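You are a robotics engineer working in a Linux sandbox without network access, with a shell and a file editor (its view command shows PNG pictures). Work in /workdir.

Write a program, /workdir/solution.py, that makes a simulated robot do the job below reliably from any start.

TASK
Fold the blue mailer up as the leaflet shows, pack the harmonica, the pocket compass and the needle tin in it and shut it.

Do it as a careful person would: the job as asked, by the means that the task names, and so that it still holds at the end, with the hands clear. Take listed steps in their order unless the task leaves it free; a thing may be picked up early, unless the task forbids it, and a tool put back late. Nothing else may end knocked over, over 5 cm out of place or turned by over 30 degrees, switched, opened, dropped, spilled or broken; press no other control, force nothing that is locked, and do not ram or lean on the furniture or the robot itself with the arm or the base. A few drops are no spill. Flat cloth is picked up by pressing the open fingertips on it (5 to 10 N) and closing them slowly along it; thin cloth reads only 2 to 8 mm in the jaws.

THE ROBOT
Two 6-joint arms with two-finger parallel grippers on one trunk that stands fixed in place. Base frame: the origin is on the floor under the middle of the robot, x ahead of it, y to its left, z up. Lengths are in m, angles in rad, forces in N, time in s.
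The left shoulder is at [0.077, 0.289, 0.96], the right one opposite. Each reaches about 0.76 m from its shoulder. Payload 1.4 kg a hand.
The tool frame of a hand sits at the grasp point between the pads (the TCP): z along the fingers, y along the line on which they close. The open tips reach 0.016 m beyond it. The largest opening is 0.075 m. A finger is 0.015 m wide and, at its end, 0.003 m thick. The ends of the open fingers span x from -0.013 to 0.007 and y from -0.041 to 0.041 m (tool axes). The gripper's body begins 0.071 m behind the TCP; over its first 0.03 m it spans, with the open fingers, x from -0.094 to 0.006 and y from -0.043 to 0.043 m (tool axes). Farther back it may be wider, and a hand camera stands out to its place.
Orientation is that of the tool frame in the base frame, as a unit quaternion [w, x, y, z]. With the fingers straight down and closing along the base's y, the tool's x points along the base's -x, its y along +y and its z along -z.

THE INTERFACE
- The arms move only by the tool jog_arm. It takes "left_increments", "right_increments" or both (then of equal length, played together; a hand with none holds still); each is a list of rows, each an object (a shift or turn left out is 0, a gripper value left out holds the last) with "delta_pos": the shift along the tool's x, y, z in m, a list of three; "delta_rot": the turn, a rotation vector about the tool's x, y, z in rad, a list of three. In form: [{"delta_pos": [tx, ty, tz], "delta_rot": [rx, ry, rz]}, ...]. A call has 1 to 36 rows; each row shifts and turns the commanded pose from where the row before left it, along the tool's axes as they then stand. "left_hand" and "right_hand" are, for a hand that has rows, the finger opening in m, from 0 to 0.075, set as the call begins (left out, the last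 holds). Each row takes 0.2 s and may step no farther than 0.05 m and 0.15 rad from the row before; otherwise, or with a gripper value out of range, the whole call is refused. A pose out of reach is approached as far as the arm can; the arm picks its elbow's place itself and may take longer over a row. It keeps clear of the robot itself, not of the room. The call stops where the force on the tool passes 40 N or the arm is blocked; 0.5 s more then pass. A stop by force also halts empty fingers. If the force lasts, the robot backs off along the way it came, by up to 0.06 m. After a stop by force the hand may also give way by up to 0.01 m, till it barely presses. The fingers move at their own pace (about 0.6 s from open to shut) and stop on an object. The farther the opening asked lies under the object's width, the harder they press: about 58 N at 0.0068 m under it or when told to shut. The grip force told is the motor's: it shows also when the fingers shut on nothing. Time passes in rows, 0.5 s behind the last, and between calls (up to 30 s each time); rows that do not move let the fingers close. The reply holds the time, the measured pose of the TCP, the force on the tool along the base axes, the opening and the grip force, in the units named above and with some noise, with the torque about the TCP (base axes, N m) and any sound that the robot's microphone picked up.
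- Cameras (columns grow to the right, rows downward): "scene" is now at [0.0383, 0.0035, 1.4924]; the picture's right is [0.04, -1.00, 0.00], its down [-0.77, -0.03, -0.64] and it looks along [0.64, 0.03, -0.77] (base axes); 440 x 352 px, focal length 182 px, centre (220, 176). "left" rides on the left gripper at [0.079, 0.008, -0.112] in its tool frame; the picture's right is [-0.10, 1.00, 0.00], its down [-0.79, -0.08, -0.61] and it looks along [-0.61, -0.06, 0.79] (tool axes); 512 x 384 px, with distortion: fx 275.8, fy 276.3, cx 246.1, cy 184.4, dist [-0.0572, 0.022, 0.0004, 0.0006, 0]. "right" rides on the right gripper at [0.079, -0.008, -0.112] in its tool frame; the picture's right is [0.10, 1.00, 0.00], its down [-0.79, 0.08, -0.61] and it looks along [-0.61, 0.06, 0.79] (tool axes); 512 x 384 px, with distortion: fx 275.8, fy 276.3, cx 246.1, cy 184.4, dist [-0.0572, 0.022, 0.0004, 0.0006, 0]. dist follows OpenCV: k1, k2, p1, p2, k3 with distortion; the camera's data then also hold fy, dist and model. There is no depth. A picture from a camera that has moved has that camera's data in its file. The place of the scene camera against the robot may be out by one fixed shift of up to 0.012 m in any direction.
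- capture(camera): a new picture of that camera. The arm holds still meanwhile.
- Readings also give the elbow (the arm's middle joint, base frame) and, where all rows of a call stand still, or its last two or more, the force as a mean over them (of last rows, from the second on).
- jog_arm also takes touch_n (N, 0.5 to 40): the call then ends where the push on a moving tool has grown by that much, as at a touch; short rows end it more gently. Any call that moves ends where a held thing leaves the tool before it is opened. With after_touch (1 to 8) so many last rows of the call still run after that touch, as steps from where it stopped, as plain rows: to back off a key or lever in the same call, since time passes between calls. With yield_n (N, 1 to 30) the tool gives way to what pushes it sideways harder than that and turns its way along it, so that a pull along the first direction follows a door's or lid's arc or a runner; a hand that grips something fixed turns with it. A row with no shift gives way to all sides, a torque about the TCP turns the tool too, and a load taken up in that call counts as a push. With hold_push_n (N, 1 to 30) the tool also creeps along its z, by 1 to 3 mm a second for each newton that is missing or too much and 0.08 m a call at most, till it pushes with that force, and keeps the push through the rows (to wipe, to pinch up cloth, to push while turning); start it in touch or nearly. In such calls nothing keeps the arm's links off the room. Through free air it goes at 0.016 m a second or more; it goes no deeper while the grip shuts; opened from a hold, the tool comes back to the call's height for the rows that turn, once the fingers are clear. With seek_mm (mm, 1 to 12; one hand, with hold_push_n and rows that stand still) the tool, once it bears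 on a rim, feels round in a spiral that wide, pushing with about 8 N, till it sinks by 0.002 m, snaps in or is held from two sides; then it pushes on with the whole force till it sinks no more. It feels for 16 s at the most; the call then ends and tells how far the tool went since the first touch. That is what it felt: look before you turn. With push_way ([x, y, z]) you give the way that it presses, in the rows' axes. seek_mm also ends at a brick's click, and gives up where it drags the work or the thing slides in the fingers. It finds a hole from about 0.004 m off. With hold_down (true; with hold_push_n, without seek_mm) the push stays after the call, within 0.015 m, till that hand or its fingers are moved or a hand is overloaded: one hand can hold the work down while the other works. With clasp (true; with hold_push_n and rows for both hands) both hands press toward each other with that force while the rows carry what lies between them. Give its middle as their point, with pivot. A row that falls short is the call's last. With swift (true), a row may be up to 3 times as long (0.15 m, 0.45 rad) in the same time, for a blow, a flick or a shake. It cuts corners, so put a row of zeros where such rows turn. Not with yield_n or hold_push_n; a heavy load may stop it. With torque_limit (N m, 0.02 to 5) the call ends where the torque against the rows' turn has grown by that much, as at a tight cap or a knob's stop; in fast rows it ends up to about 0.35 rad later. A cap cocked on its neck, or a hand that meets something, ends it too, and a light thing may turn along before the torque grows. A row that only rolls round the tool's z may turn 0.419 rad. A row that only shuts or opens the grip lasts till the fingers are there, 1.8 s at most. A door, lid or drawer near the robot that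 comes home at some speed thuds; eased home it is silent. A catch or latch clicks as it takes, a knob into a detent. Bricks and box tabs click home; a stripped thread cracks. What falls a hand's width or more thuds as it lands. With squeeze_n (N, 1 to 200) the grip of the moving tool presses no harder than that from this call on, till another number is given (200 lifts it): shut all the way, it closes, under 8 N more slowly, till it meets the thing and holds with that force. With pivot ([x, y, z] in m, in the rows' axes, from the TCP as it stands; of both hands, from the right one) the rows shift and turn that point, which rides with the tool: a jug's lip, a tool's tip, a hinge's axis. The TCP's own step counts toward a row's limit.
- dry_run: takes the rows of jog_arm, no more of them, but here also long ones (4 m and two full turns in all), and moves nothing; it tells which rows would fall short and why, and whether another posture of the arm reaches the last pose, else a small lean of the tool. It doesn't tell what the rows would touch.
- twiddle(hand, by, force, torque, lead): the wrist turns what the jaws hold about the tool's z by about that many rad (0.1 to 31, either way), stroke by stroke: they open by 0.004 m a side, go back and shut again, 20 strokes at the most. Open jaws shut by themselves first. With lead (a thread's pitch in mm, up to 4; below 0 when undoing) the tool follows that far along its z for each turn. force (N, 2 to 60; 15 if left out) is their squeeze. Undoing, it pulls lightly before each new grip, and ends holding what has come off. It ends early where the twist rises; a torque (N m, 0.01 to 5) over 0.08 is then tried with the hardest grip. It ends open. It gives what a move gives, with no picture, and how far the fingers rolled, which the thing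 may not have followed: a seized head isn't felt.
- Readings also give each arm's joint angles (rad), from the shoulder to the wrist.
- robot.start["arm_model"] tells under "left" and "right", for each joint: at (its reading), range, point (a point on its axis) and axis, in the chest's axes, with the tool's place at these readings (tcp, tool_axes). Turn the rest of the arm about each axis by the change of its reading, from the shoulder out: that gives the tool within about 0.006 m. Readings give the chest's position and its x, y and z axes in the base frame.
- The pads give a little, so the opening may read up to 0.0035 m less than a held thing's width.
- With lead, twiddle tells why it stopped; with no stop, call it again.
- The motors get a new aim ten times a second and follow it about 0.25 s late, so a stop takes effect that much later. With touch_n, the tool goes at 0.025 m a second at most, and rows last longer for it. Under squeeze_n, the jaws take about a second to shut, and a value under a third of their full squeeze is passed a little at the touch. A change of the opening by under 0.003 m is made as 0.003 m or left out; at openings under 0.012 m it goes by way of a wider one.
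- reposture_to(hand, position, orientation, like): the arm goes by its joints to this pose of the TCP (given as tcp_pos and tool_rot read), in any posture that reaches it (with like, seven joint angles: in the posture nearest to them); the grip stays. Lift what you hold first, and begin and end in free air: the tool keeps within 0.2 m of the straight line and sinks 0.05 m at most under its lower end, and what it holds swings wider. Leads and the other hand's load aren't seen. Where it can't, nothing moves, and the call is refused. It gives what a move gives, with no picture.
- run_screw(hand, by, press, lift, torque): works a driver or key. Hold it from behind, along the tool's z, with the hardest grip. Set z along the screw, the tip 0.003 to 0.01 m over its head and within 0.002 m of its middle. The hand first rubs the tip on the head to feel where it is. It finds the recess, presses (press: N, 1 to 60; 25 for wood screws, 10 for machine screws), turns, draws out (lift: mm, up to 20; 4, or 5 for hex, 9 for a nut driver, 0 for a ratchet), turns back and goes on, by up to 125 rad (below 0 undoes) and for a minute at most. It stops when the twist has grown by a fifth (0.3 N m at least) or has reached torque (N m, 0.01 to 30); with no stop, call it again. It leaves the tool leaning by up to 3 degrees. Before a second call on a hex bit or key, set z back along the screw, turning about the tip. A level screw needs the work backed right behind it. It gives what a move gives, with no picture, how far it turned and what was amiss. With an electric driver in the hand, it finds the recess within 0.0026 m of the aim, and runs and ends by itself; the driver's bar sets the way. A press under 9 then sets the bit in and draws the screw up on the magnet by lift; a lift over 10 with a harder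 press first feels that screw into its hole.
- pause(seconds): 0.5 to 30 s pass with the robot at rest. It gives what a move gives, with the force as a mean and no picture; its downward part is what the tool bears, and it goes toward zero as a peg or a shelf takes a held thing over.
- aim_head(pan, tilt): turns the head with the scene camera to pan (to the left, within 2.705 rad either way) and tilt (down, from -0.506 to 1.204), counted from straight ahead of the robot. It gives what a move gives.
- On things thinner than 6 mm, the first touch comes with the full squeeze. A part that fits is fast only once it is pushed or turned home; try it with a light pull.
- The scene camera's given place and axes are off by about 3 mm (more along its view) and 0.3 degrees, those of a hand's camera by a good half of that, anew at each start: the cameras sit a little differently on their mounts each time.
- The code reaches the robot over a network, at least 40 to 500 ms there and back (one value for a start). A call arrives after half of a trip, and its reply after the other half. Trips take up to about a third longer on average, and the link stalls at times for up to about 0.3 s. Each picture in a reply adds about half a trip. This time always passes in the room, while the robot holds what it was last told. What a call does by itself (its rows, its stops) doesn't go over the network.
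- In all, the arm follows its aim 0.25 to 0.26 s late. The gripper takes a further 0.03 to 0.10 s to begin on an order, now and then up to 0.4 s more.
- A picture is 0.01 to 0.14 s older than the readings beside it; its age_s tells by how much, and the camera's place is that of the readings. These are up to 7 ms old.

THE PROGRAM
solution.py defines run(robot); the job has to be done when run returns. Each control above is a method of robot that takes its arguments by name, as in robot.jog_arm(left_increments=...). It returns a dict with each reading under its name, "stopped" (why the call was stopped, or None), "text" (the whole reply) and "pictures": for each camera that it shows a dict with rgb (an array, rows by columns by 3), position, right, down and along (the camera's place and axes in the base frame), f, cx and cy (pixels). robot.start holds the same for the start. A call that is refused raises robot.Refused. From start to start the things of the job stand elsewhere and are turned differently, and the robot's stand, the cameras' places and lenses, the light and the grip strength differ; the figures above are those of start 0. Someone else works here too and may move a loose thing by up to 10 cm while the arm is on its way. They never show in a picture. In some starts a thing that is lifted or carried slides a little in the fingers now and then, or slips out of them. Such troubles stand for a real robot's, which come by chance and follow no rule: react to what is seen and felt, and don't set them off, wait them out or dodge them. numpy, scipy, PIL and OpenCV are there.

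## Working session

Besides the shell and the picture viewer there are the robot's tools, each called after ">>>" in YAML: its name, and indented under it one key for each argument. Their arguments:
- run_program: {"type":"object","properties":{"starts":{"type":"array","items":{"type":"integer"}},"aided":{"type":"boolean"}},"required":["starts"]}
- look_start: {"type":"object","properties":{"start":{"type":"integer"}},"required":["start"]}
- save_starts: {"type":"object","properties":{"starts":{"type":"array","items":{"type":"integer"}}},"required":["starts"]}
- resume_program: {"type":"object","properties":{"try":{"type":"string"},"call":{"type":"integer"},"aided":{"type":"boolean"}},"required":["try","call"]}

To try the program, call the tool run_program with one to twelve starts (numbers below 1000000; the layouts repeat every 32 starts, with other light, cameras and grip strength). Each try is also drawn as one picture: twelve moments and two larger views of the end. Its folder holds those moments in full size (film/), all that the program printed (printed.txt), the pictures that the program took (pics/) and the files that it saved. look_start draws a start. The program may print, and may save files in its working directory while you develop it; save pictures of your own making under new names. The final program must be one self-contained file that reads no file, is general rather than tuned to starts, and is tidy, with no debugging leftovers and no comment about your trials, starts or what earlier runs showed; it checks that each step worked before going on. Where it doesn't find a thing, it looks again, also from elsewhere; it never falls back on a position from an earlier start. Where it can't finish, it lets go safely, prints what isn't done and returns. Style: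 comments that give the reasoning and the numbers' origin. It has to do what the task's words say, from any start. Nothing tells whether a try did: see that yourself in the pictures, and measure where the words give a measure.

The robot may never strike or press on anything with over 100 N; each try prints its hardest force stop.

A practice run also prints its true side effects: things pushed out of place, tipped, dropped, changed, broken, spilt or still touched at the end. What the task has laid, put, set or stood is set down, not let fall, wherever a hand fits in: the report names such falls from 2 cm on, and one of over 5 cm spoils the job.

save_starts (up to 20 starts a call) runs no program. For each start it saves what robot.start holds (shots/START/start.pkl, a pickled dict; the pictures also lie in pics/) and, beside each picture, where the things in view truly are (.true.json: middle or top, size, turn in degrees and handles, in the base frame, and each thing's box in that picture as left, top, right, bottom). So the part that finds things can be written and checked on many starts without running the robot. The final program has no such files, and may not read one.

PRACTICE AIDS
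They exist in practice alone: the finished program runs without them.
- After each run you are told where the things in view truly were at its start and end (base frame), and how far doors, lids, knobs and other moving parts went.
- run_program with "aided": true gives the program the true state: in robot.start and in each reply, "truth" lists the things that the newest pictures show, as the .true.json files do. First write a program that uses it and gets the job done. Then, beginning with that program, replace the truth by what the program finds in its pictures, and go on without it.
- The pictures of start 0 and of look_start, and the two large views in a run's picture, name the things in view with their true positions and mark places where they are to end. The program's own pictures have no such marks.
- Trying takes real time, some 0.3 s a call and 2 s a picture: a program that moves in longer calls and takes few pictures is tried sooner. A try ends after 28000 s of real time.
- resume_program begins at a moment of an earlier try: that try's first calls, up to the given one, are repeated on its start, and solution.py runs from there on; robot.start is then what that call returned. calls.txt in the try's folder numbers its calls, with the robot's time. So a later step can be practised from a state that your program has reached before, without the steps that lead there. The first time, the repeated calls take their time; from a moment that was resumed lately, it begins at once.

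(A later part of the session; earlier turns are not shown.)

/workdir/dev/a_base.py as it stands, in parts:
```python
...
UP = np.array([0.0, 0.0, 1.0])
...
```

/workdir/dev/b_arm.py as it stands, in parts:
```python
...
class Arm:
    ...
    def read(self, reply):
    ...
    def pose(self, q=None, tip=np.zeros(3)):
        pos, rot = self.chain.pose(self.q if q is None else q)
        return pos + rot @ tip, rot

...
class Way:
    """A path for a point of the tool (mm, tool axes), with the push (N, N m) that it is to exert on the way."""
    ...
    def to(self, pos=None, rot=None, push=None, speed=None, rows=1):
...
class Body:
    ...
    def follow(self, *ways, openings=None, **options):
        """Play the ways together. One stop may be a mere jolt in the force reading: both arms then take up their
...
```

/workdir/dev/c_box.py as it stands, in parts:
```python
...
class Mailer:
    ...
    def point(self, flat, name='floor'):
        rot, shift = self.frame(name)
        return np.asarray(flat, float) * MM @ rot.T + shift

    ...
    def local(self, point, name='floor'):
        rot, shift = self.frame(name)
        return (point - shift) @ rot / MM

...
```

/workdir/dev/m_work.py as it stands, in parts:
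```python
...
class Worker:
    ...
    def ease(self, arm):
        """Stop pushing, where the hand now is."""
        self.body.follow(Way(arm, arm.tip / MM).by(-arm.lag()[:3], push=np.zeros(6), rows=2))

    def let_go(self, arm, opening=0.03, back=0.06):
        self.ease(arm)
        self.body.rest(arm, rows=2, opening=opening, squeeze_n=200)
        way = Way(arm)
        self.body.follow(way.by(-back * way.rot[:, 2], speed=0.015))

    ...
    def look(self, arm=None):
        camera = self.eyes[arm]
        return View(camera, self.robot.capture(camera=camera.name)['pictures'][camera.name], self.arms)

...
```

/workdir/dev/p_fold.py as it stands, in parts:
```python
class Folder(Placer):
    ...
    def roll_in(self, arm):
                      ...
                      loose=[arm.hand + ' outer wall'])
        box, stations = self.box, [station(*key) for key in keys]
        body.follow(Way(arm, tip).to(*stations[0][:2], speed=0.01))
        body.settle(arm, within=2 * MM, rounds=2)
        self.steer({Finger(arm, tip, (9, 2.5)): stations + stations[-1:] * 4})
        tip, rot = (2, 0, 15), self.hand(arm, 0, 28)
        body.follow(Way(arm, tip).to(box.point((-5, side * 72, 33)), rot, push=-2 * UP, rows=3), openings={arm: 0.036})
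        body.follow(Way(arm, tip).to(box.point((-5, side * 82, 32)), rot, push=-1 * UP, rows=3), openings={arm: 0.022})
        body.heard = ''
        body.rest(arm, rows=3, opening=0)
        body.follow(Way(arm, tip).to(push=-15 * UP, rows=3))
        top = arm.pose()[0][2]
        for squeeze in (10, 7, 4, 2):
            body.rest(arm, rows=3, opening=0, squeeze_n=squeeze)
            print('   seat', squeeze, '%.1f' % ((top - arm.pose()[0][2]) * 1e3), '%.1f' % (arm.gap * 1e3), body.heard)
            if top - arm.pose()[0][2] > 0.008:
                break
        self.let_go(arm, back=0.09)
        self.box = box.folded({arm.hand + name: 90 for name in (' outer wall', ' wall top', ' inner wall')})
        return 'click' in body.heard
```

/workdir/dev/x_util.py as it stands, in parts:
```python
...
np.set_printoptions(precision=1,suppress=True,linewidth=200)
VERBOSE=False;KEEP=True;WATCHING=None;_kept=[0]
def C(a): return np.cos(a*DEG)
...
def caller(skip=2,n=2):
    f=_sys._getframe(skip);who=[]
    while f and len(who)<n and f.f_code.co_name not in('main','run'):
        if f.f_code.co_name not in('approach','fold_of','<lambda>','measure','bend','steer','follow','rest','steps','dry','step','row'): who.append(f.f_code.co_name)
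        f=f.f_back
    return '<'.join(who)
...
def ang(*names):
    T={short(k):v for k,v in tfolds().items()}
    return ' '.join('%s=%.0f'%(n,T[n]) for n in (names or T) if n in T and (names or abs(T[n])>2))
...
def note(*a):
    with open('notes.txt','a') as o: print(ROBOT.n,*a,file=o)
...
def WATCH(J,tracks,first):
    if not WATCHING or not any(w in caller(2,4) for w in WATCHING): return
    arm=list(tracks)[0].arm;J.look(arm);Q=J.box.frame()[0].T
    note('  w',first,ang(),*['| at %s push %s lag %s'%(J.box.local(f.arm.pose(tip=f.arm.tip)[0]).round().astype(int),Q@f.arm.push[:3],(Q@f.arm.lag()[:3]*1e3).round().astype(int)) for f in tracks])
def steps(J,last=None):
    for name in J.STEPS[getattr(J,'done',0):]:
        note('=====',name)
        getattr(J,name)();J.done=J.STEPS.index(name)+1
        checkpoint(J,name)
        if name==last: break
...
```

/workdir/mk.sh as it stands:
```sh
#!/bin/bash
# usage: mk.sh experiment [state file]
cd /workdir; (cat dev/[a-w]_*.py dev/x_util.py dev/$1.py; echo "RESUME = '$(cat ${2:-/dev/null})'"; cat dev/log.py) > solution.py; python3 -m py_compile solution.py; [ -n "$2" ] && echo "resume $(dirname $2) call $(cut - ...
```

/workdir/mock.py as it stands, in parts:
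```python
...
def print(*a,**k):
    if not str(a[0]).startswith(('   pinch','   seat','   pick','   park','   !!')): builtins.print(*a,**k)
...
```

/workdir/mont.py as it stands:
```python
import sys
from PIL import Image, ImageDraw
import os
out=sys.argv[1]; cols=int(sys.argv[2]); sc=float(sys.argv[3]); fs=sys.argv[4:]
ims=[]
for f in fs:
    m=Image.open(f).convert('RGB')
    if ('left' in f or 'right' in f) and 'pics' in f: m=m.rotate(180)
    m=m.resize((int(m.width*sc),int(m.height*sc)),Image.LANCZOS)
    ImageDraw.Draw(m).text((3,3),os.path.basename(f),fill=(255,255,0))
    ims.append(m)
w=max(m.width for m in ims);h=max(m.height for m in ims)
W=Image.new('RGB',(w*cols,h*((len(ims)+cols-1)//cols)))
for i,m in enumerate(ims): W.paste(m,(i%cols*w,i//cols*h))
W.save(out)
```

View /workdir/runs/063_start2/film.png

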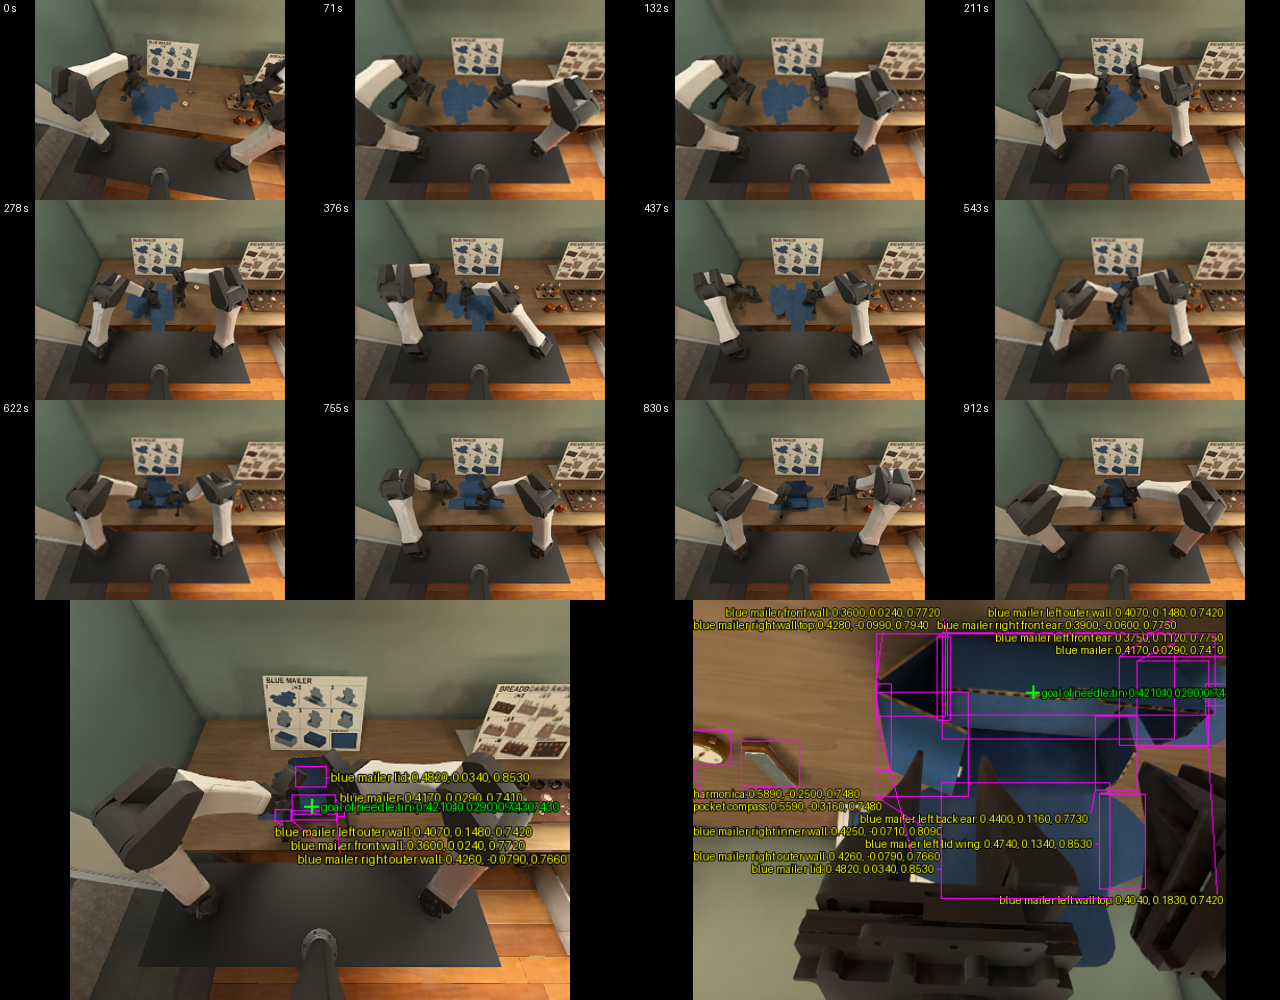

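```bash
cd /workdir; tail -14 runs/063_start2/log.txt | cut -c1-150; grep -l click runs/*/printed.txt | tail -20; for f in $(grep -l click runs/*/printed.txt | tail -8); do echo "== $f"; grep -B5 -A3 "heard" $f | cut -c1-200 | head -24; done
```

```text
739 894.2 r L[-3  2 12] 2.3 R[ 0 -2  2] 33.9 roll_in:1765<fold_side:1844<right_side:1860
740 896.0 r L[-1  1 13] 2.3 R[ 2  2 -1] 22.9 roll_in:1766<fold_side:1844<right_side:1860
741 897.5 r L[-2  0 13] 2.3 R[2 1 0] 8.4 rest:381<roll_in:1768<fold_side:1844
742 898.7 r L[-2  0 11] 2.3 R[ 4  2 11] 8.4 roll_in:1769<fold_side:1844<right_side:1860
743 899.9 r L[-1  1 12] 2.3 R[ 3  1 11] 8.4 rest:381<roll_in:1772<fold_side:1844
744 901.0 r L[-1  0 12] 2.3 R[ 2  1 12] 8.4 rest:381<roll_in:1772<fold_side:1844
745 902.3 r L[-1  0 12] 2.3 R[ 2  0 11] 8.4 rest:381<roll_in:1772<fold_side:1844
746 903.5 r L[-1  1 12] 2.3 R[ 2  1 11] 8.4 rest:381<roll_in:1772<fold_side:1844
747 905.0 r L[-3  1 16] 2.3 R[2 2 0] 9.0 ease:1098<let_go:1101<roll_in:1776
748 906.2 r L[-1  0 12] 2.3 R[1 0 0] 30.2 rest:381<let_go:1102<roll_in:1776
749 907.9 r L[ 0  1 12] 2.0 R[ 1  1 -1] 30.2 let_go:1104<roll_in:1776<fold_side:1844
750 908.9 l L[-2  0 11] 2.0 R[ 0  1 -1] 30.2 ease:1098<let_go:1101<fold_side:1845
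751 910.9 l L[0 0 0] 30.2 R[ 1  1 -1] 30.2 rest:381<let_go:1102<fold_side:1845
752 912.3 l L[ 1 -1 -1] 30.2 R[2 1 0] 30.2 let_go:1104<fold_side:1845<right_side:1860
runs/046_start24/printed.txt
runs/048_start24/printed.txt
runs/050_start24/printed.txt
runs/063_start2/printed.txt
== runs/046_start24/printed.txt
    r at [ -5.8 -83.2  27.3] lag [ 0.8 -0.8  2.7] [-0.3 -0.4 -1. ] push [ 0.   0.  -0.2] F [2.8 2.1 0.6] gap 8.4
down 15 fw=85.0 bw=None rfe=89.5 rbe=89.5 row=90.0 rwt=68.0 riw=112.0 | [0.441, 0.051, 0.741] -81.0 0
    r at [ -9.  -82.1  25.4] lag [ 4.  -1.9  4.6] [-0.3 -0.9 -1.5] push [  0.   0. -15.] F [ 4.6  1.  12.2] gap 8.4
sq 15 fw=85.0 bw=None rfe=89.5 rbe=89.5 row=90.0 rwt=68.5 riw=111.5 | [0.441, 0.051, 0.741] -81.0 0
    r at [ -9.2 -81.8  25.3] lag [ 4.2 -2.2  4.7] [-0.3 -0.8 -1.5] push [  0.   0. -15.] F [ 1.5 -0.  12.6] gap 8.8
   >> 770.9 heard: click
sq 7 fw=87.6 bw=None rfe=89.5 rbe=89.5 row=89.7 rwt=80.3 riw=100.1 | [0.441, 0.051, 0.741] -81.0 0
    r at [ -9.8 -82.4  23.3] lag [ 4.8 -1.6  6.7] [-0.4 -0.5 -1.5] push [  0.   0. -15.] F [3.2 1.2 7.6] gap 9.4
0 fw=87.8 bw=None rfe=89.5 rbe=89.5 row=89.7 rwt=80.3 riw=100.1 | [0.441, 0.051, 0.742] -81.0 0
== runs/048_start24/printed.txt
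start fw=85.6 bw=None row=90.0 rwt=72.7 riw=107.5  at [ -8.  -87.1  25.5] F [-2.9 -1.2 23.2] gap 8.4
down 15 fw=85.6 bw=None row=90.0 rwt=72.7 riw=107.4  at [-11.  -88.1  22.4] F [-1.  -1.6 24.4] gap 8.4
   >> 881.0 heard: click
sq 10 fw=87.3 bw=None row=89.6 rwt=92.3 riw=88.1  at [-17.3 -89.8   2.3] F [ 2.   1.  13.2] gap 9.2
sq 7 fw=87.4 bw=None row=89.6 rwt=92.3 riw=88.1  at [-17.2 -90.    2.2] F [ 1.   0.6 14. ] gap 9.2
sq 4 fw=87.5 bw=None row=89.6 rwt=92.3 riw=88.1  at [-17.6 -89.6   2.1] F [ 1.4  1.6 15.5] gap 9.2
== runs/050_start24/printed.txt
11 fw=85.0 bw=89.3 row=86.8 rwt=2.8 riw=2.2  at [ -2 -96 111] push [-0.   0.2  0.8] lag [-3 -2 -3]
23 fw=85.0 bw=89.3 row=90.4 rwt=61.8 riw=12.6  at [ -4 -51  80] push [ 0.   1.6 -2.1] lag [-1  2  1]
35 fw=85.0 bw=89.3 row=90.3 rwt=96.7 riw=30.1  at [ -5 -41  38] push [ 0.  -0.6 -2.1] lag [0 0 1]
8 fw=85.0 bw=89.3 row=89.8 rwt=74.6 riw=105.6  at [ -8 -83  29] push [  0.   0. -13.] lag [3 1 3]
   >> 757.9 heard: click
True
   est 441.0 48.0 8.0 fw=88.1 bw=89.1 tf=16.8 lfe=84.8 lbe=78.2 rfe=89.4 rbe=89.4 row=89.6 rwt=80.4 riw=98.8 
   tru 440 51 9 fw=88.1 bw=89.1 tf=16.8 lfe=84.8 lbe=78.2 rfe=89.4 rbe=89.4 row=89.6 rwt=80.4 riw=98.8
--
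11 fw=88.5 bw=88.2 low=86.2 lwt=3.4 liw=2.6  at [ -5  96 109] push [0.  0.6 1.3] lag [ 0  1 -1]
23 fw=88.5 bw=88.2 low=90.4 lwt=59.8 liw=12.9  at [-1 50 81] push [-0.  -0.7 -0.8] lag [-4 -2  0]
35 fw=88.5 bw=88.3 low=90.4 lwt=99.7 liw=22.7  at [ 0 40 39] push [-0.   0.7 -0.1] lag [-5  1 -1]
   >> 861.3 stopped in row 3 (left hand): the held thing left the tool; the commanded pose is now the measured one
8 fw=88.6 bw=88.3 low=89.8 lwt=76.1 liw=104.2  at [-4 84 28] push [  0.   0. -13.] lag [-1 -2  4]
   >> 871.4 heard: click
True
   est 423.0 1.0 -1.0 fw=88.7 bw=88.5 tf=16.8 lfe=89.4 lbe=89.4 low=89.6 lwt=80.8 liw=98.5 rfe=89.8 rbe=89.8 row=90.3 rwt=81.6 riw=98.8 
   tru 424 1 -1 fw=88.7 bw=88.5 tf=16.8 lfe=89.4 lbe=89.4 low=89.6 lwt=80.8 liw=98.5 rfe=89.8 rbe=89.8 row=90.3 rwt=81.6 riw=98.8
== runs/063_start2/printed.txt
```

```bash
cd /workdir; cat > dev/e2.py <<'E'
WATCHING=['roll_in'];KEEP=False
_rest=Body.rest
def rest(s,*a,**k):
    _rest(s,*a,**k)
    if 'roll_in' in caller(2,1):
        JJ.look(a[0]);JJ.look(None);note('  r',k,ang('fw','bw','rfe','rbe','row','rwt','riw'),'grip',a[0].grip,'gap',a[0].gap*1e3,JJ.box.local(a[0].pose(tip=a[0].tip)[0]))
Body.rest=rest
def main(J):
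    global JJ;JJ=J
    steps(J,'right_side')
E
sed -i "s/note('  w',first,ang(),/note('  w',first,ang(*SHOW),/; s/^VERBOSE=False;/SHOW=();VERBOSE=False;/" dev/x_util.py; sed -i "1s/\$/;SHOW=('fw','bw','rfe','rbe','row','rwt','riw')/" dev/e2.py; ./mk.sh e2 runs/063_start2/state_left_ears.txt
```

```text
resume runs/063_start2 call 654
```

>>> resume_program:
  try: "063_start2"
  call: 654
  aided: true

```text
start 2: the program ran to its end; ended at 919 s after 131 calls; force stops 0; side effects: none; picture: runs/064_start2/film.png
truly, at the start (base frame, m): blue mailer middle [0.453, 0.195, 0.741], turned -161.0 degrees; harmonica middle [0.585, -0.193, 0.748], turned -74.0 degrees; blue mailer inside top [0.454, 0.191, 0.743], turned -161.0 degrees; pocket compass middle [0.447, -0.135, 0.748], turned 41.0 degrees; needle tin middle [0.533, 0.422, 0.748], turned 115.0 degrees; copper shield can middle [0.355, -0.52, 0.773], turned -90.0 degrees; silvered amplifier tube middle [0.477, -0.532, 0.79], turned -90.0 degrees; blue mailer right front ear middle [0.325, 0.238, 0.741], turned to -0.0 degrees (shut 90.0, open 0.0); blue mailer right outer wall middle [0.339, 0.156, 0.741], turned to -0.0 degrees (shut 90.0, open 0.0); blue mailer right wall top middle [0.306, 0.145, 0.741], turned to -0.0 degrees (shut 90.0, open 0.0); blue mailer right inner wall middle [0.274, 0.135, 0.741], turned to -0.0 degrees (shut 90.0, open 0.0); copper shield can middle [0.355, -0.61, 0.773], turned -90.0 degrees; blue mailer front wall middle [0.426, 0.273, 0.741], turned to 0.0 degrees (shut 90.0, open 0.0); amber detector tube middle [0.477, -0.598, 0.79], turned -90.0 degrees; silvered amplifier tube middle [0.543, -0.499, 0.79], turned -90.0 degrees; blue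 mailer right back ear middle [0.377, 0.083, 0.741], turned to 0.0 degrees (shut 90.0, open 0.0)
truly, at the end (base frame, m): blue mailer middle [0.405, 0.035, 0.741], turned -88.0 degrees; harmonica middle [0.589, -0.25, 0.748], turned 5.0 degrees; blue mailer inside top [0.409, 0.035, 0.743], turned -88.0 degrees; pocket compass middle [0.559, -0.316, 0.748], turned 45.0 degrees; needle tin middle [0.533, 0.422, 0.748], turned 115.0 degrees; blue mailer left front ear middle [0.368, 0.12, 0.775], turned to 87.3 degrees (shut 90.0, open 0.0); blue mailer right inner wall middle [0.408, -0.063, 0.807], turned to 66.3 degrees (shut 90.0, open 0.0); blue mailer left back ear middle [0.433, 0.122, 0.773], turned to 88.9 degrees (shut 90.0, open 0.0); blue mailer right front ear middle [0.373, -0.052, 0.775], turned to 86.0 degrees (shut 90.0, open 0.0); blue mailer left lid wing middle [0.467, 0.137, 0.853], turned to -0.1 degrees (shut 90.0, open 0.0); blue mailer right wall top middle [0.409, -0.092, 0.794], turned to 43.6 degrees (shut 90.0, open 0.0); blue mailer left outer wall middle [0.402, 0.155, 0.742], turned to 0.5 degrees (shut 90.0, open 0.0); blue mailer front wall middle [0.348, 0.034, 0.772], turned to 80.3 degrees (shut 90.0, open 0.0); blue mailer right outer wall middle [0.408, -0.073, 0.766], turned to 51.0 degrees (shut 90.0, open 0.0); blue mailer right lid wing middle [0.473, -0.063, 0.853], turned to -0.3 degrees (shut 90.0, open 0.0); blue mailer left wall top middle [0.401, 0.19, 0.742], turned to 1.0 degrees (shut 90.0, open 0.0)
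truly, parts that move: blue mailer right front ear turns from 90 (shut) to 0 (open) degrees: -0 at the start, -1.1 to 144.2 on the way, 86 at the end; blue mailer right outer wall turns from 90 (shut) to 0 (open) degrees: -0 at the start, -0 to 90.4 on the way, 51 at the end; blue mailer right wall top turns from 90 (shut) to 0 (open) degrees: -0 at the start, -0.3 to 85.1 on the way, 43.6 at the end; blue mailer right inner wall turns from 90 (shut) to 0 (open) degrees: -0 at the start, -0 to 111.7 on the way, 66.3 at the end; blue mailer front wall turns from 90 (shut) to 0 (open) degrees: 0 at the start, 0 to 134.7 on the way, 80.3 at the end; blue mailer right back ear turns from 90 (shut) to 0 (open) degrees: 0 at the start, -27.9 to 145 on the way, 84.9 at the end; blue mailer left front ear turns from 90 (shut) to 0 (open) degrees: -0 at the start, -1.1 to 146.6 on the way, 87.3 at the end; blue mailer back wall turns from 90 (shut) to 0 (open) degrees: -0 at the start, -0 to 146.9 on the way, 86.7 at the end
TROUBLE the right side has not clicked home @ fold_side:1847<right_side:1860<steps:2004
```

```bash
cd /workdir; cut -c1-190 runs/064_start2/notes.txt; python3 mont.py v/a.png 4 0.7 $(ls runs/064_start2/pics/*right*png | tail -17 | sed -n '1~2p' | head -8)
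```

```text
654 ===== right_side
661 M pinch<pinch_ear err 0 0 -0.2 (prior 0 1 -1.3) fw=80(+10) bw=69 l=-8 tf=20(+7) lfe=87(-3) lbe=89(+6) rfe=86(-4) rbe=85(+6) misfit 0.02
671    pinch left back ear left 2.0
679 M tilt_up<fold_side err -1 0 0.3 (prior 0 1 -2.2) fw=80(+9) bw=90 l=-8 tf=20 lfe=87(-3) lbe=88(+3) rfe=86(-4) rbe=85(+10) misfit 0.01
715 M roll_in<fold_side err -3 3 -0.3 (prior -3 0 -0.7) fw=80(+9) bw=91 l=-8 tf=20(+3) lfe=87(-3) lbe=90 rfe=86(-4) rbe=85(+10) row=42 misfit 0.02
721   w 0 fw=80 bw=91 rfe=86 rbe=85 row=42 rwt=1 riw=1 | at [  -5 -177   61] push [-0.   0.1  0.2] lag [0 0 1]
723   w 2 fw=80 bw=91 rfe=86 rbe=85 row=49 rwt=1 riw=1 | at [  -5 -163   78] push [-0.   0.3  0.7] lag [ 0 -2 -1]
725   w 4 fw=80 bw=91 rfe=86 rbe=87 row=59 rwt=1 riw=1 | at [  -6 -149   89] push [-0.   0.3  0.8] lag [ 1 -2  0]
727   w 6 fw=80 bw=91 rfe=86 rbe=88 row=69 rwt=2 riw=1 | at [  -6 -132   99] push [-0.   0.3  1. ] lag [ 1 -2 -1]
729   w 8 fw=80 bw=91 rfe=86 rbe=89 row=78 rwt=3 riw=2 | at [  -6 -115  105] push [-0.   0.2  1.1] lag [ 1 -1  0]
731   w 10 fw=80 bw=91 rfe=89 rbe=89 row=87 rwt=4 riw=3 | at [  2 -96 116] push [-0.  -0.1  1.2] lag [-7 -2 -9]
733   w 12 fw=80 bw=91 rfe=90 rbe=90 row=90 rwt=9 riw=8 | at [  0 -80 116] push [ 0.   1.5 -0.2] lag [-5 -3 -9]
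735   w 14 fw=80 bw=91 rfe=90 rbe=90 row=90 rwt=12 riw=10 | at [  1 -74 107] push [-0.   1.1 -1.7] lag [-6  0 -3]
737   w 16 fw=80 bw=91 rfe=90 rbe=90 row=90 rwt=22 riw=13 | at [  1 -66 101] push [-0.   0.9 -2.5] lag [-6  0 -3]
739   w 18 fw=80 bw=91 rfe=90 rbe=90 row=90 rwt=32 riw=13 | at [  2 -59  96] push [ 0.   0.5 -3.1] lag [-7  1 -3]
741   w 20 fw=80 bw=91 rfe=90 rbe=90 row=90 rwt=45 riw=13 | at [  3 -53  89] push [-0.   0.3 -3.8] lag [-8  0 -2]
743   w 22 fw=80 bw=91 rfe=90 rbe=90 row=90 rwt=62 riw=12 | at [  1 -51  78] push [ 0.  -0.2 -4.3] lag [-6  2  2]
745   w 24 fw=80 bw=91 rfe=90 rbe=90 row=90 rwt=67 riw=16 | at [  1 -49  74] push [-0.  -0.7 -4.2] lag [-6  3  1]
747   w 26 fw=80 bw=91 rfe=90 rbe=90 row=90 rwt=68 riw=20 | at [  3 -50  70] push [-0.  -0.9 -4.3] lag [-8  5 -2]
749   w 28 fw=80 bw=91 rfe=89 rbe=90 row=90 rwt=70 riw=22 | at [ 11 -53  68] push [-0.  -0.5 -5.4] lag [-16   9  -7]
751   w 30 fw=81 bw=91 rfe=89 rbe=89 row=87 rwt=85 riw=26 | at [ 16 -57  58] push [ 0.   0.4 -8.2] lag [-21  15  -6]
753   w 32 fw=81 bw=91 rfe=89 rbe=89 row=89 rwt=82 riw=82 | at [-23 -65  18] push [-0.  -1.6 -9.9] lag [18 23 26]
755   w 34 fw=81 bw=91 rfe=89 rbe=89 row=88 rwt=74 riw=71 | at [-19 -53  27] push [ 0.  -1.7 -4.2] lag [14 12 11]
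757   w 36 fw=81 bw=91 rfe=89 rbe=89 row=87 rwt=70 riw=67 | at [-12 -46  33] push [-0.  -1.3 -2.2] lag [7 5 2]
759   w 38 fw=81 bw=91 rfe=89 rbe=89 row=87 rwt=70 riw=67 | at [-12 -46  33] push [-0.  -0.6 -2.3] lag [7 5 2]
761   w 40 fw=81 bw=91 rfe=89 rbe=89 row=87 rwt=69 riw=66 | at [-10 -44  33] push [-0.  -0.  -2.4] lag [5 4 1]
766   r {'rows': 3, 'opening': 0} fw=82 bw=91 rfe=90 rbe=90 row=90 rwt=68 riw=112 grip 28.1 gap 8.7 [ -9.1 -82.8  29.7]
770   r {'rows': 3, 'opening': 0, 'squeeze_n': 10} fw=82 bw=91 rfe=90 rbe=90 row=90 rwt=68 riw=112 grip 27.7 gap 8.7 [-10.3 -84.4  27.6]
770    seat 10 0.2 8.7 
773   r {'rows': 3, 'opening': 0, 'squeeze_n': 7} fw=82 bw=91 rfe=90 rbe=90 row=90 rwt=68 riw=112 grip 28.4 gap 8.7 [-10.3 -84.4  27.6]
773    seat 7 0.2 8.7 
776   r {'rows': 3, 'opening': 0, 'squeeze_n': 4} fw=82 bw=91 rfe=90 rbe=90 row=90 rwt=68 riw=112 grip 28.3 gap 8.7 [-10.3 -84.4  27.5]
776    seat 4 0.3 8.7 
779   r {'rows': 3, 'opening': 0, 'squeeze_n': 2} fw=82 bw=91 rfe=90 rbe=90 row=90 rwt=68 riw=112 grip 28.1 gap 8.7 [-10.1 -84.4  27.5]
779    seat 2 0.3 8.7 
785 TROUBLE the right side has not clicked home @ fold_side:1847<right_side:1860<steps:2004
```

View /workdir/v/a.png

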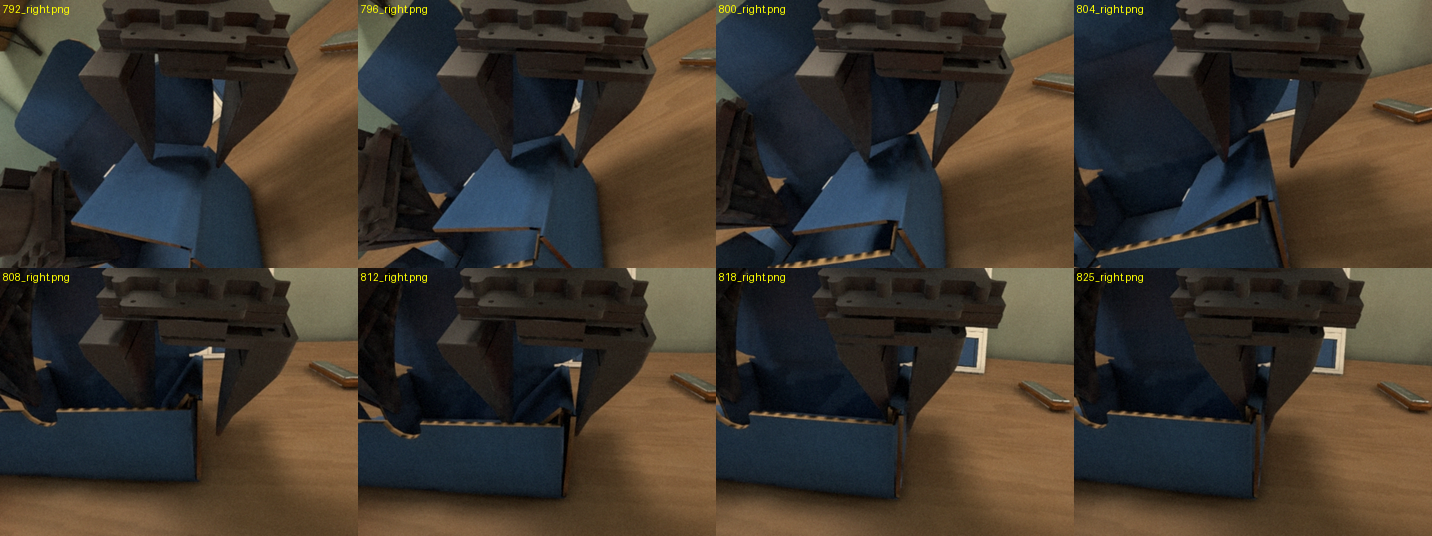

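```bash
cd /workdir; python3 - <<'E'
p='dev/p_fold.py';s=open(p).read()
a=s.index("        body.heard = ''\n        body.rest(arm, rows=3, opening=0)");b=s.index("        self.let_go(arm, back=0.09)")
s=s[:a]+'''        body.heard = ''
        for squeeze in (12, 8, 16, 5, 12):
            body.rest(arm, rows=3, opening=0, squeeze_n=squeeze)
            top = arm.pose()[0][2]
            body.follow(Way(arm, tip).to(push=-10 * UP, rows=2).to(push=-21 * UP, rows=6))
            body.rest(arm, rows=2)
            print('   seat', squeeze, '%.1f' % ((top - arm.pose()[0][2]) * 1e3), '%.1f' % (arm.gap * 1e3), arm.grip, body.heard)
            if 'click' in body.heard:
                break
            self.ease(arm)
            body.rest(arm, rows=2, opening=0.016, squeeze_n=200)
            body.follow(Way(arm, tip).to(box.point((-5, side * 84, 38)), rot, speed=0.008))
'''+s[b:]
open(p,'w').write(s)
E
sed -i "s/^WATCHING=\['roll_in'\]/WATCHING=None/" dev/e2.py;./mk.sh e2 runs/063_start2/state_left_ears.txt
```

```text
resume runs/063_start2 call 654
```

>>> resume_program:
  try: "063_start2"
  call: 654
  aided: true

```text
start 2: the program ran to its end; ended at 947 s after 152 calls; force stops 0; side effects: none; picture: runs/065_start2/film.png
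truly, at the start (base frame, m): blue mailer middle [0.453, 0.195, 0.741], turned -161.0 degrees; harmonica middle [0.585, -0.193, 0.748], turned -74.0 degrees; blue mailer inside top [0.454, 0.191, 0.743], turned -161.0 degrees; pocket compass middle [0.447, -0.135, 0.748], turned 41.0 degrees; needle tin middle [0.533, 0.422, 0.748], turned 115.0 degrees; copper shield can middle [0.355, -0.52, 0.773], turned -90.0 degrees; silvered amplifier tube middle [0.477, -0.532, 0.79], turned -90.0 degrees; blue mailer right front ear middle [0.325, 0.238, 0.741], turned to -0.0 degrees (shut 90.0, open 0.0); blue mailer right outer wall middle [0.339, 0.156, 0.741], turned to -0.0 degrees (shut 90.0, open 0.0); blue mailer right wall top middle [0.306, 0.145, 0.741], turned to -0.0 degrees (shut 90.0, open 0.0); blue mailer right inner wall middle [0.274, 0.135, 0.741], turned to -0.0 degrees (shut 90.0, open 0.0); copper shield can middle [0.355, -0.61, 0.773], turned -90.0 degrees; blue mailer front wall middle [0.426, 0.273, 0.741], turned to 0.0 degrees (shut 90.0, open 0.0); amber detector tube middle [0.477, -0.598, 0.79], turned -90.0 degrees; silvered amplifier tube middle [0.543, -0.499, 0.79], turned -90.0 degrees; blue mailer right back ear middle [0.377, 0.083, 0.741], turned to 0.0 degrees (shut 90.0, open 0.0)
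truly, at the end (base frame, m): blue mailer middle [0.421, 0.028, 0.741], turned -85.0 degrees; harmonica middle [0.589, -0.25, 0.748], turned 5.0 degrees; blue mailer inside top [0.425, 0.028, 0.743], turned -85.0 degrees; pocket compass middle [0.559, -0.316, 0.748], turned 45.0 degrees; blue mailer left front ear middle [0.379, 0.11, 0.775], turned to 87.5 degrees (shut 90.0, open 0.0); blue mailer left back ear middle [0.444, 0.116, 0.773], turned to 88.8 degrees (shut 90.0, open 0.0); blue mailer right inner wall middle [0.43, -0.07, 0.807], turned to 71.9 degrees (shut 90.0, open 0.0); blue mailer left outer wall middle [0.41, 0.148, 0.742], turned to 0.5 degrees (shut 90.0, open 0.0); blue mailer left lid wing middle [0.477, 0.134, 0.853], turned to -0.1 degrees (shut 90.0, open 0.0); blue mailer front wall middle [0.364, 0.023, 0.772], turned to 79.3 degrees (shut 90.0, open 0.0); blue mailer right front ear middle [0.394, -0.061, 0.775], turned to 86.0 degrees (shut 90.0, open 0.0); blue mailer right wall top middle [0.433, -0.099, 0.794], turned to 39.1 degrees (shut 90.0, open 0.0); blue mailer left wall top middle [0.407, 0.182, 0.742], turned to 1.0 degrees (shut 90.0, open 0.0); blue mailer right outer wall middle [0.431, -0.08, 0.766], turned to 51.5 degrees (shut 90.0, open 0.0); blue mailer right lid wing middle [0.495, -0.066, 0.853], turned to -0.3 degrees (shut 90.0, open 0.0); blue mailer lid middle [0.486, 0.034, 0.853], turned to -8.4 degrees (shut 90.0, open 0.0)
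truly, parts that move: blue mailer right front ear turns from 90 (shut) to 0 (open) degrees: -0 at the start, -0 to 90.1 on the way, 86 at the end; blue mailer right outer wall turns from 90 (shut) to 0 (open) degrees: -0 at the start, -0 to 90.4 on the way, 51.5 at the end; blue mailer right wall top turns from 90 (shut) to 0 (open) degrees: -0 at the start, -0.1 to 68.8 on the way, 39.1 at the end; blue mailer right inner wall turns from 90 (shut) to 0 (open) degrees: -0 at the start, -0 to 121.2 on the way, 71.9 at the end; blue mailer front wall turns from 90 (shut) to 0 (open) degrees: 0 at the start, 0 to 81 on the way, 79.3 at the end; blue mailer right back ear turns from 90 (shut) to 0 (open) degrees: 0 at the start, 0 to 90 on the way, 89.4 at the end; blue mailer left wall top turns from 90 (shut) to 0 (open) degrees: 0.1 at the start, 0.1 to 1.1 on the way, 1 at the end; blue mailer left inner wall turns from 90 (shut) to 0 (open) degrees: -0.1 at the start, -0.1 to 0.9 on the way, 0.8 at the end
TROUBLE the right side has not clicked home @ fold_side:1850<right_side:1863<steps:2007
```

```bash
cd /workdir; cut -c1-190 runs/065_start2/notes.txt | tail -n +5
```

```text
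713 M roll_in<fold_side err -5 0 -0.2 (prior -11 2 -2.4) fw=80(+8) bw=91 l=-8(+3) tf=20 lfe=87(-3) lbe=88(+3) rfe=86(-4) rbe=85(+11) row=43 riw=1(-3) misfit 0.03
743   r {'rows': 3, 'opening': 0, 'squeeze_n': 12} fw=81 bw=91 rfe=90 rbe=90 row=90 rwt=68 riw=112 grip 34.3 gap 8.7 [ -5.2 -86.1  30.3]
747   r {'rows': 2} fw=81 bw=91 rfe=90 rbe=90 row=90 rwt=68 riw=112 grip 34.1 gap 8.7 [ -9.3 -87.1  27.4]
747    seat 12 2.8 8.7 34.1 
751   r {'rows': 2, 'opening': 0.016, 'squeeze_n': 200} fw=81 bw=91 rfe=89 rbe=89 row=89 rwt=66 riw=104 grip 1.1 gap 15.7 [ -5.2 -83.7  30.3]
755   r {'rows': 3, 'opening': 0, 'squeeze_n': 8} fw=81 bw=91 rfe=90 rbe=90 row=90 rwt=62 riw=117 grip 32.9 gap 8.4 [ -6.  -85.8  36.8]
759   r {'rows': 2} fw=81 bw=91 rfe=90 rbe=90 row=90 rwt=62 riw=118 grip 32.8 gap 8.4 [-11.4 -85.7  32.8]
759    seat 8 3.8 8.4 32.8 
763   r {'rows': 2, 'opening': 0.016, 'squeeze_n': 200} fw=81 bw=91 rfe=89 rbe=90 row=90 rwt=58 riw=110 grip 0.4 gap 16.2 [ -7.3 -82.6  35.9]
767   r {'rows': 3, 'opening': 0, 'squeeze_n': 16} fw=81 bw=91 rfe=90 rbe=90 row=90 rwt=59 riw=120 grip 13.2 gap 8.7 [ -4.7 -87.2  38.5]
771   r {'rows': 2} fw=81 bw=91 rfe=90 rbe=90 row=90 rwt=61 riw=119 grip 13.5 gap 8.7 [ -9.2 -87.9  34.5]
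771    seat 16 3.9 8.7 13.5 
775   r {'rows': 2, 'opening': 0.016, 'squeeze_n': 200} fw=81 bw=91 rfe=89 rbe=90 row=90 rwt=59 riw=109 grip 0.9 gap 15.7 [ -6.7 -84.3  36.6]
779   r {'rows': 3, 'opening': 0, 'squeeze_n': 5} fw=81 bw=91 rfe=90 rbe=90 row=90 rwt=59 riw=120 grip 3.7 gap 9.299999999999999 [ -6.6 -86.4  36.9]
783   r {'rows': 2} fw=81 bw=91 rfe=90 rbe=90 row=90 rwt=61 riw=118 grip 3.2 gap 9.299999999999999 [-27.5 -87.8   2.9]
783    seat 5 33.6 9.3 3.2 
787   r {'rows': 2, 'opening': 0.016, 'squeeze_n': 200} fw=79 bw=91 rfe=90 rbe=90 row=90 rwt=60 riw=117 grip 0.0 gap 16.2 [-21.8 -87.2   4.2]
791   r {'rows': 3, 'opening': 0, 'squeeze_n': 12} fw=79 bw=91 rfe=90 rbe=90 row=90 rwt=58 riw=121 grip 17.7 gap 8.7 [ -9.8 -88.   32.8]
795   r {'rows': 2} fw=79 bw=91 rfe=90 rbe=90 row=90 rwt=60 riw=120 grip 17.9 gap 8.7 [-16.1 -87.2  28.7]
795    seat 12 4.0 8.7 17.9 
799   r {'rows': 2, 'opening': 0.016, 'squeeze_n': 200} fw=79 bw=91 rfe=90 rbe=90 row=90 rwt=57 riw=113 grip 0.8 gap 15.7 [-13.6 -84.1  30.8]
806 TROUBLE the right side has not clicked home @ fold_side:1850<right_side:1863<steps:2007
```

```bash
cd /workdir; cat > solution.py <<'E'
import numpy as np
from scipy.spatial.transform import Rotation
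def run(robot):
    def go(n,d,**k):
        r=robot.jog_arm(right_increments=[{'delta_pos':d}]*n,**k)
        print(n,d,np.round(r['right_tcp_pos'],4),r['stopped'],[l for l in r['text'].split('\n') if 'reach' in l or 'command' in l]);return r
    go(3,[0,0,0])
    r=go(20,[-0.045,0,0])
    go(3,[0,0,0])
    go(4,[0.025,0,0]);go(3,[0,0,0])
    r=go(5,[-0.045,0,0])
    r=go(3,[0,0,0])
    try:
        r=robot.reposture_to(hand='right',position=r['right_tcp_pos'],orientation=r['right_tool_rot'],like=r['right_joint angles']);print(r['text'])
    except robot.Refused as e: print('refused',e)
    go(3,[0,0,0])
    r=go(4,[0.025,0,0]);r=go(3,[0,0,0])
    try:
        r=robot.reposture_to(hand='right',position=r['right_tcp_pos'],orientation=r['right_tool_rot'],like=r['right_joint angles']);print(np.round(r['right_tcp_pos'],4),r['t'])
    except robot.Refused as e: print('refused',e)
    go(3,[0,0,0])
    for o in (0.022,0.009,0.022,0.0087,0.012,0.009,0.006,0.0095):
        r=robot.jog_arm(right_increments=[{}]*3,right_hand=o);print(o,r['right_finger_gap'],r['right_gripper_force'],r['t'])
E
```

```text
(no output)
```

>>> run_program:
  starts: [0]
  aided: true

```text
start 0: the program ran to its end; ended at 26 s after 21 calls; force stops 0; side effects: none; picture: runs/066_start0/film.png
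truly, at the start (base frame, m): blue mailer middle [0.397, 0.024, 0.741], turned -75.0 degrees; harmonica middle [0.457, -0.278, 0.748], turned -58.0 degrees; blue mailer inside top [0.401, 0.025, 0.743], turned -75.0 degrees; pocket compass middle [0.553, -0.219, 0.748], turned 12.0 degrees; needle tin middle [0.441, 0.24, 0.748], turned -14.0 degrees; blue mailer left front ear middle [0.29, 0.106, 0.741], turned to -0.0 degrees (shut 90.0, open 0.0); blue mailer left outer wall middle [0.365, 0.14, 0.741], turned to -0.0 degrees (shut 90.0, open 0.0); blue mailer left wall top middle [0.356, 0.173, 0.741], turned to -0.0 degrees (shut 90.0, open 0.0); blue mailer front wall middle [0.317, 0.002, 0.741], turned to 0.0 degrees (shut 90.0, open 0.0); blue mailer left inner wall middle [0.347, 0.206, 0.741], turned to -0.0 degrees (shut 90.0, open 0.0); blue mailer left back ear middle [0.447, 0.149, 0.741], turned to 0.0 degrees (shut 90.0, open 0.0); blue mailer back wall middle [0.477, 0.046, 0.741], turned to -0.0 degrees (shut 90.0, open 0.0); blue mailer right front ear middle [0.346, -0.101, 0.741], turned to -0.0 degrees (shut 90.0, open 0.0); blue mailer right outer wall middle [0.428, -0.092, 0.741], turned to -0.0 degrees (shut 90.0, open 0.0); copper shield can middle [0.405, -0.57, 0.773], turned -90.0 degrees; blue mailer left lid wing middle [0.529, 0.164, 0.741], turned to 0.0 degrees (shut 90.0, open 0.0)
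truly, at the end (base frame, m): blue mailer middle [0.397, 0.024, 0.741], turned -75.0 degrees; harmonica middle [0.457, -0.278, 0.748], turned -58.0 degrees; blue mailer inside top [0.401, 0.025, 0.743], turned -75.0 degrees; pocket compass middle [0.553, -0.219, 0.748], turned 12.0 degrees; needle tin middle [0.441, 0.24, 0.748], turned -14.0 degrees; blue mailer left front ear middle [0.29, 0.106, 0.741], turned to -0.0 degrees (shut 90.0, open 0.0); blue mailer left outer wall middle [0.365, 0.14, 0.741], turned to -0.0 degrees (shut 90.0, open 0.0); blue mailer left wall top middle [0.356, 0.173, 0.741], turned to -0.0 degrees (shut 90.0, open 0.0); blue mailer front wall middle [0.317, 0.002, 0.741], turned to 0.0 degrees (shut 90.0, open 0.0); blue mailer left inner wall middle [0.347, 0.206, 0.741], turned to -0.0 degrees (shut 90.0, open 0.0); blue mailer left back ear middle [0.447, 0.149, 0.741], turned to 0.0 degrees (shut 90.0, open 0.0); blue mailer back wall middle [0.477, 0.046, 0.741], turned to -0.0 degrees (shut 90.0, open 0.0); blue mailer right front ear middle [0.346, -0.101, 0.741], turned to -0.0 degrees (shut 90.0, open 0.0); copper shield can middle [0.405, -0.57, 0.773], turned -90.0 degrees; blue mailer right outer wall middle [0.428, -0.092, 0.741], turned to -0.0 degrees (shut 90.0, open 0.0); blue mailer left lid wing middle [0.529, 0.164, 0.741], turned to 0.0 degrees (shut 90.0, open 0.0)
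truly, parts that move: blue mailer left front ear turns from 90 (shut) to 0 (open) degrees: -0 at the start, -0 to -0 on the way, -0 at the end; blue mailer left outer wall turns from 90 (shut) to 0 (open) degrees: -0 at the start, -0 to -0 on the way, -0 at the end; blue mailer left wall top turns from 90 (shut) to 0 (open) degrees: -0 at the start, -0 to -0 on the way, -0 at the end; blue mailer front wall turns from 90 (shut) to 0 (open) degrees: 0 at the start, 0 to 0 on the way, 0 at the end; blue mailer left inner wall turns from 90 (shut) to 0 (open) degrees: -0 at the start, -0 to -0 on the way, -0 at the end; blue mailer left back ear turns from 90 (shut) to 0 (open) degrees: 0 at the start, 0 to 0 on the way, 0 at the end; blue mailer back wall turns from 90 (shut) to 0 (open) degrees: -0 at the start, -0 to -0 on the way, -0 at the end; blue mailer right front ear turns from 90 (shut) to 0 (open) degrees: -0 at the start, -0 to -0 on the way, -0 at the end
3 [0, 0, 0] [ 0.2505 -0.476   1.0179] None []
20 [-0.045, 0, 0] [ 0.3392 -0.4792  1.0178] None ['right hand out of reach, approached as far as the arm can: row 3 (row 3: joint 4 at its end (1 is at the shoulder); short by 0.046 m and 0.0 rad)']
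3 [0, 0, 0] [ 0.3393 -0.4791  1.018 ] None []
4 [0.025, 0, 0] [ 0.24   -0.4735  1.0167] None []
3 [0, 0, 0] [ 0.2409 -0.4747  1.0157] None []
5 [-0.045, 0, 0] [ 0.3527 -0.4738  1.0154] None ['right hand out of reach, approached as far as the arm can: row 3 (row 3: joint 4 at its end (1 is at the shoulder); short by 0.024 m and 0.0 rad)']
3 [0, 0, 0] [ 0.3527 -0.4735  1.0155] None []
t: 9.5
left_tcp_pos: [0.3218, 0.0923, 0.95]
left_tool_rot: [0.001, 0.004, 1.0, 0.001]
left_ft_force: [-0.9, 0.6, -0.4]
left_wrist_torque: [0.02, 0.01, -0.01]
left_finger_gap: 0.075
left_gripper_force: 0.1
left_joint angles: [0.599, 0.379, 0.0, 1.491, 1.271, 1.573, 0.592]
left_elbow: [0.157, 0.2341, 1.205]
right_tcp_pos: [0.3538, -0.4742, 1.0157]
right_tool_rot: [0.018, 0.0, 1.0, -0.009]
right_ft_force: [-0.4, 0.1, 0.6]
right_wrist_torque: [0.01, -0.03, 0.0]
right_finger_gap: 0.075
right_gripper_force: 0.0
right_joint angles: [-0.476, 0.403, 0.0, 1.19, 1.506, 1.571, -0.475]
right_elbow: [0.1702, -0.357, 1.2031]
chest position: [0.0001, -0.0001, 0.9601]
chest axes: [[1.0, 0.0, 0.0], [0.0, 1.0, 0.0], [0.0, 0.0, 1.0]]
head pan, tilt: [0.042, 0.88]
3 [0, 0, 0] [ 0.3538 -0.4742  1.0157] None []
4 [0.025, 0, 0] [ 0.2534 -0.4705  1.0128] None []
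3 [0, 0, 0] [ 0.2549 -0.4723  1.0119] None []
[ 0.2548 -0.472   1.0117] 14.2
3 [0, 0, 0] [ 0.2547 -0.472   1.0117] None []
0.022 0.0223 0.0 17.1
0.009 0.0086 0.0 18.5
0.022 0.0216 0.1 19.7
0.0087 0.0092 0.0 21.1
0.012 0.0122 0.0 22.4
0.009 0.0085 0.1 23.6
0.006 0.007 0.0 25.2
0.0095 0.01 0.0 26.4
```

```bash
cd /workdir; cut -c1-330 runs/066_start0/printed.txt
```

```text
3 [0, 0, 0] [ 0.2505 -0.476   1.0179] None []
20 [-0.045, 0, 0] [ 0.3392 -0.4792  1.0178] None ['right hand out of reach, approached as far as the arm can: row 3 (row 3: joint 4 at its end (1 is at the shoulder); short by 0.046 m and 0.0 rad)']
3 [0, 0, 0] [ 0.3393 -0.4791  1.018 ] None []
4 [0.025, 0, 0] [ 0.24   -0.4735  1.0167] None []
3 [0, 0, 0] [ 0.2409 -0.4747  1.0157] None []
5 [-0.045, 0, 0] [ 0.3527 -0.4738  1.0154] None ['right hand out of reach, approached as far as the arm can: row 3 (row 3: joint 4 at its end (1 is at the shoulder); short by 0.024 m and 0.0 rad)']
3 [0, 0, 0] [ 0.3527 -0.4735  1.0155] None []
t: 9.5
left_tcp_pos: [0.3218, 0.0923, 0.95]
left_tool_rot: [0.001, 0.004, 1.0, 0.001]
left_ft_force: [-0.9, 0.6, -0.4]
left_wrist_torque: [0.02, 0.01, -0.01]
left_finger_gap: 0.075
left_gripper_force: 0.1
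left_joint angles: [0.599, 0.379, 0.0, 1.491, 1.271, 1.573, 0.592]
left_elbow: [0.157, 0.2341, 1.205]
right_tcp_pos: [0.3538, -0.4742, 1.0157]
right_tool_rot: [0.018, 0.0, 1.0, -0.009]
right_ft_force: [-0.4, 0.1, 0.6]
right_wrist_torque: [0.01, -0.03, 0.0]
right_finger_gap: 0.075
right_gripper_force: 0.0
right_joint angles: [-0.476, 0.403, 0.0, 1.19, 1.506, 1.571, -0.475]
right_elbow: [0.1702, -0.357, 1.2031]
chest position: [0.0001, -0.0001, 0.9601]
chest axes: [[1.0, 0.0, 0.0], [0.0, 1.0, 0.0], [0.0, 0.0, 1.0]]
head pan, tilt: [0.042, 0.88]
3 [0, 0, 0] [ 0.3538 -0.4742  1.0157] None []
4 [0.025, 0, 0] [ 0.2534 -0.4705  1.0128] None []
3 [0, 0, 0] [ 0.2549 -0.4723  1.0119] None []
[ 0.2548 -0.472   1.0117] 14.2
3 [0, 0, 0] [ 0.2547 -0.472   1.0117] None []
0.022 0.0223 0.0 17.1
0.009 0.0086 0.0 18.5
0.022 0.0216 0.1 19.7
0.0087 0.0092 0.0 21.1
0.012 0.0122 0.0 22.4
0.009 0.0085 0.1 23.6
0.006 0.007 0.0 25.2
0.0095 0.01 0.0 26.4
```

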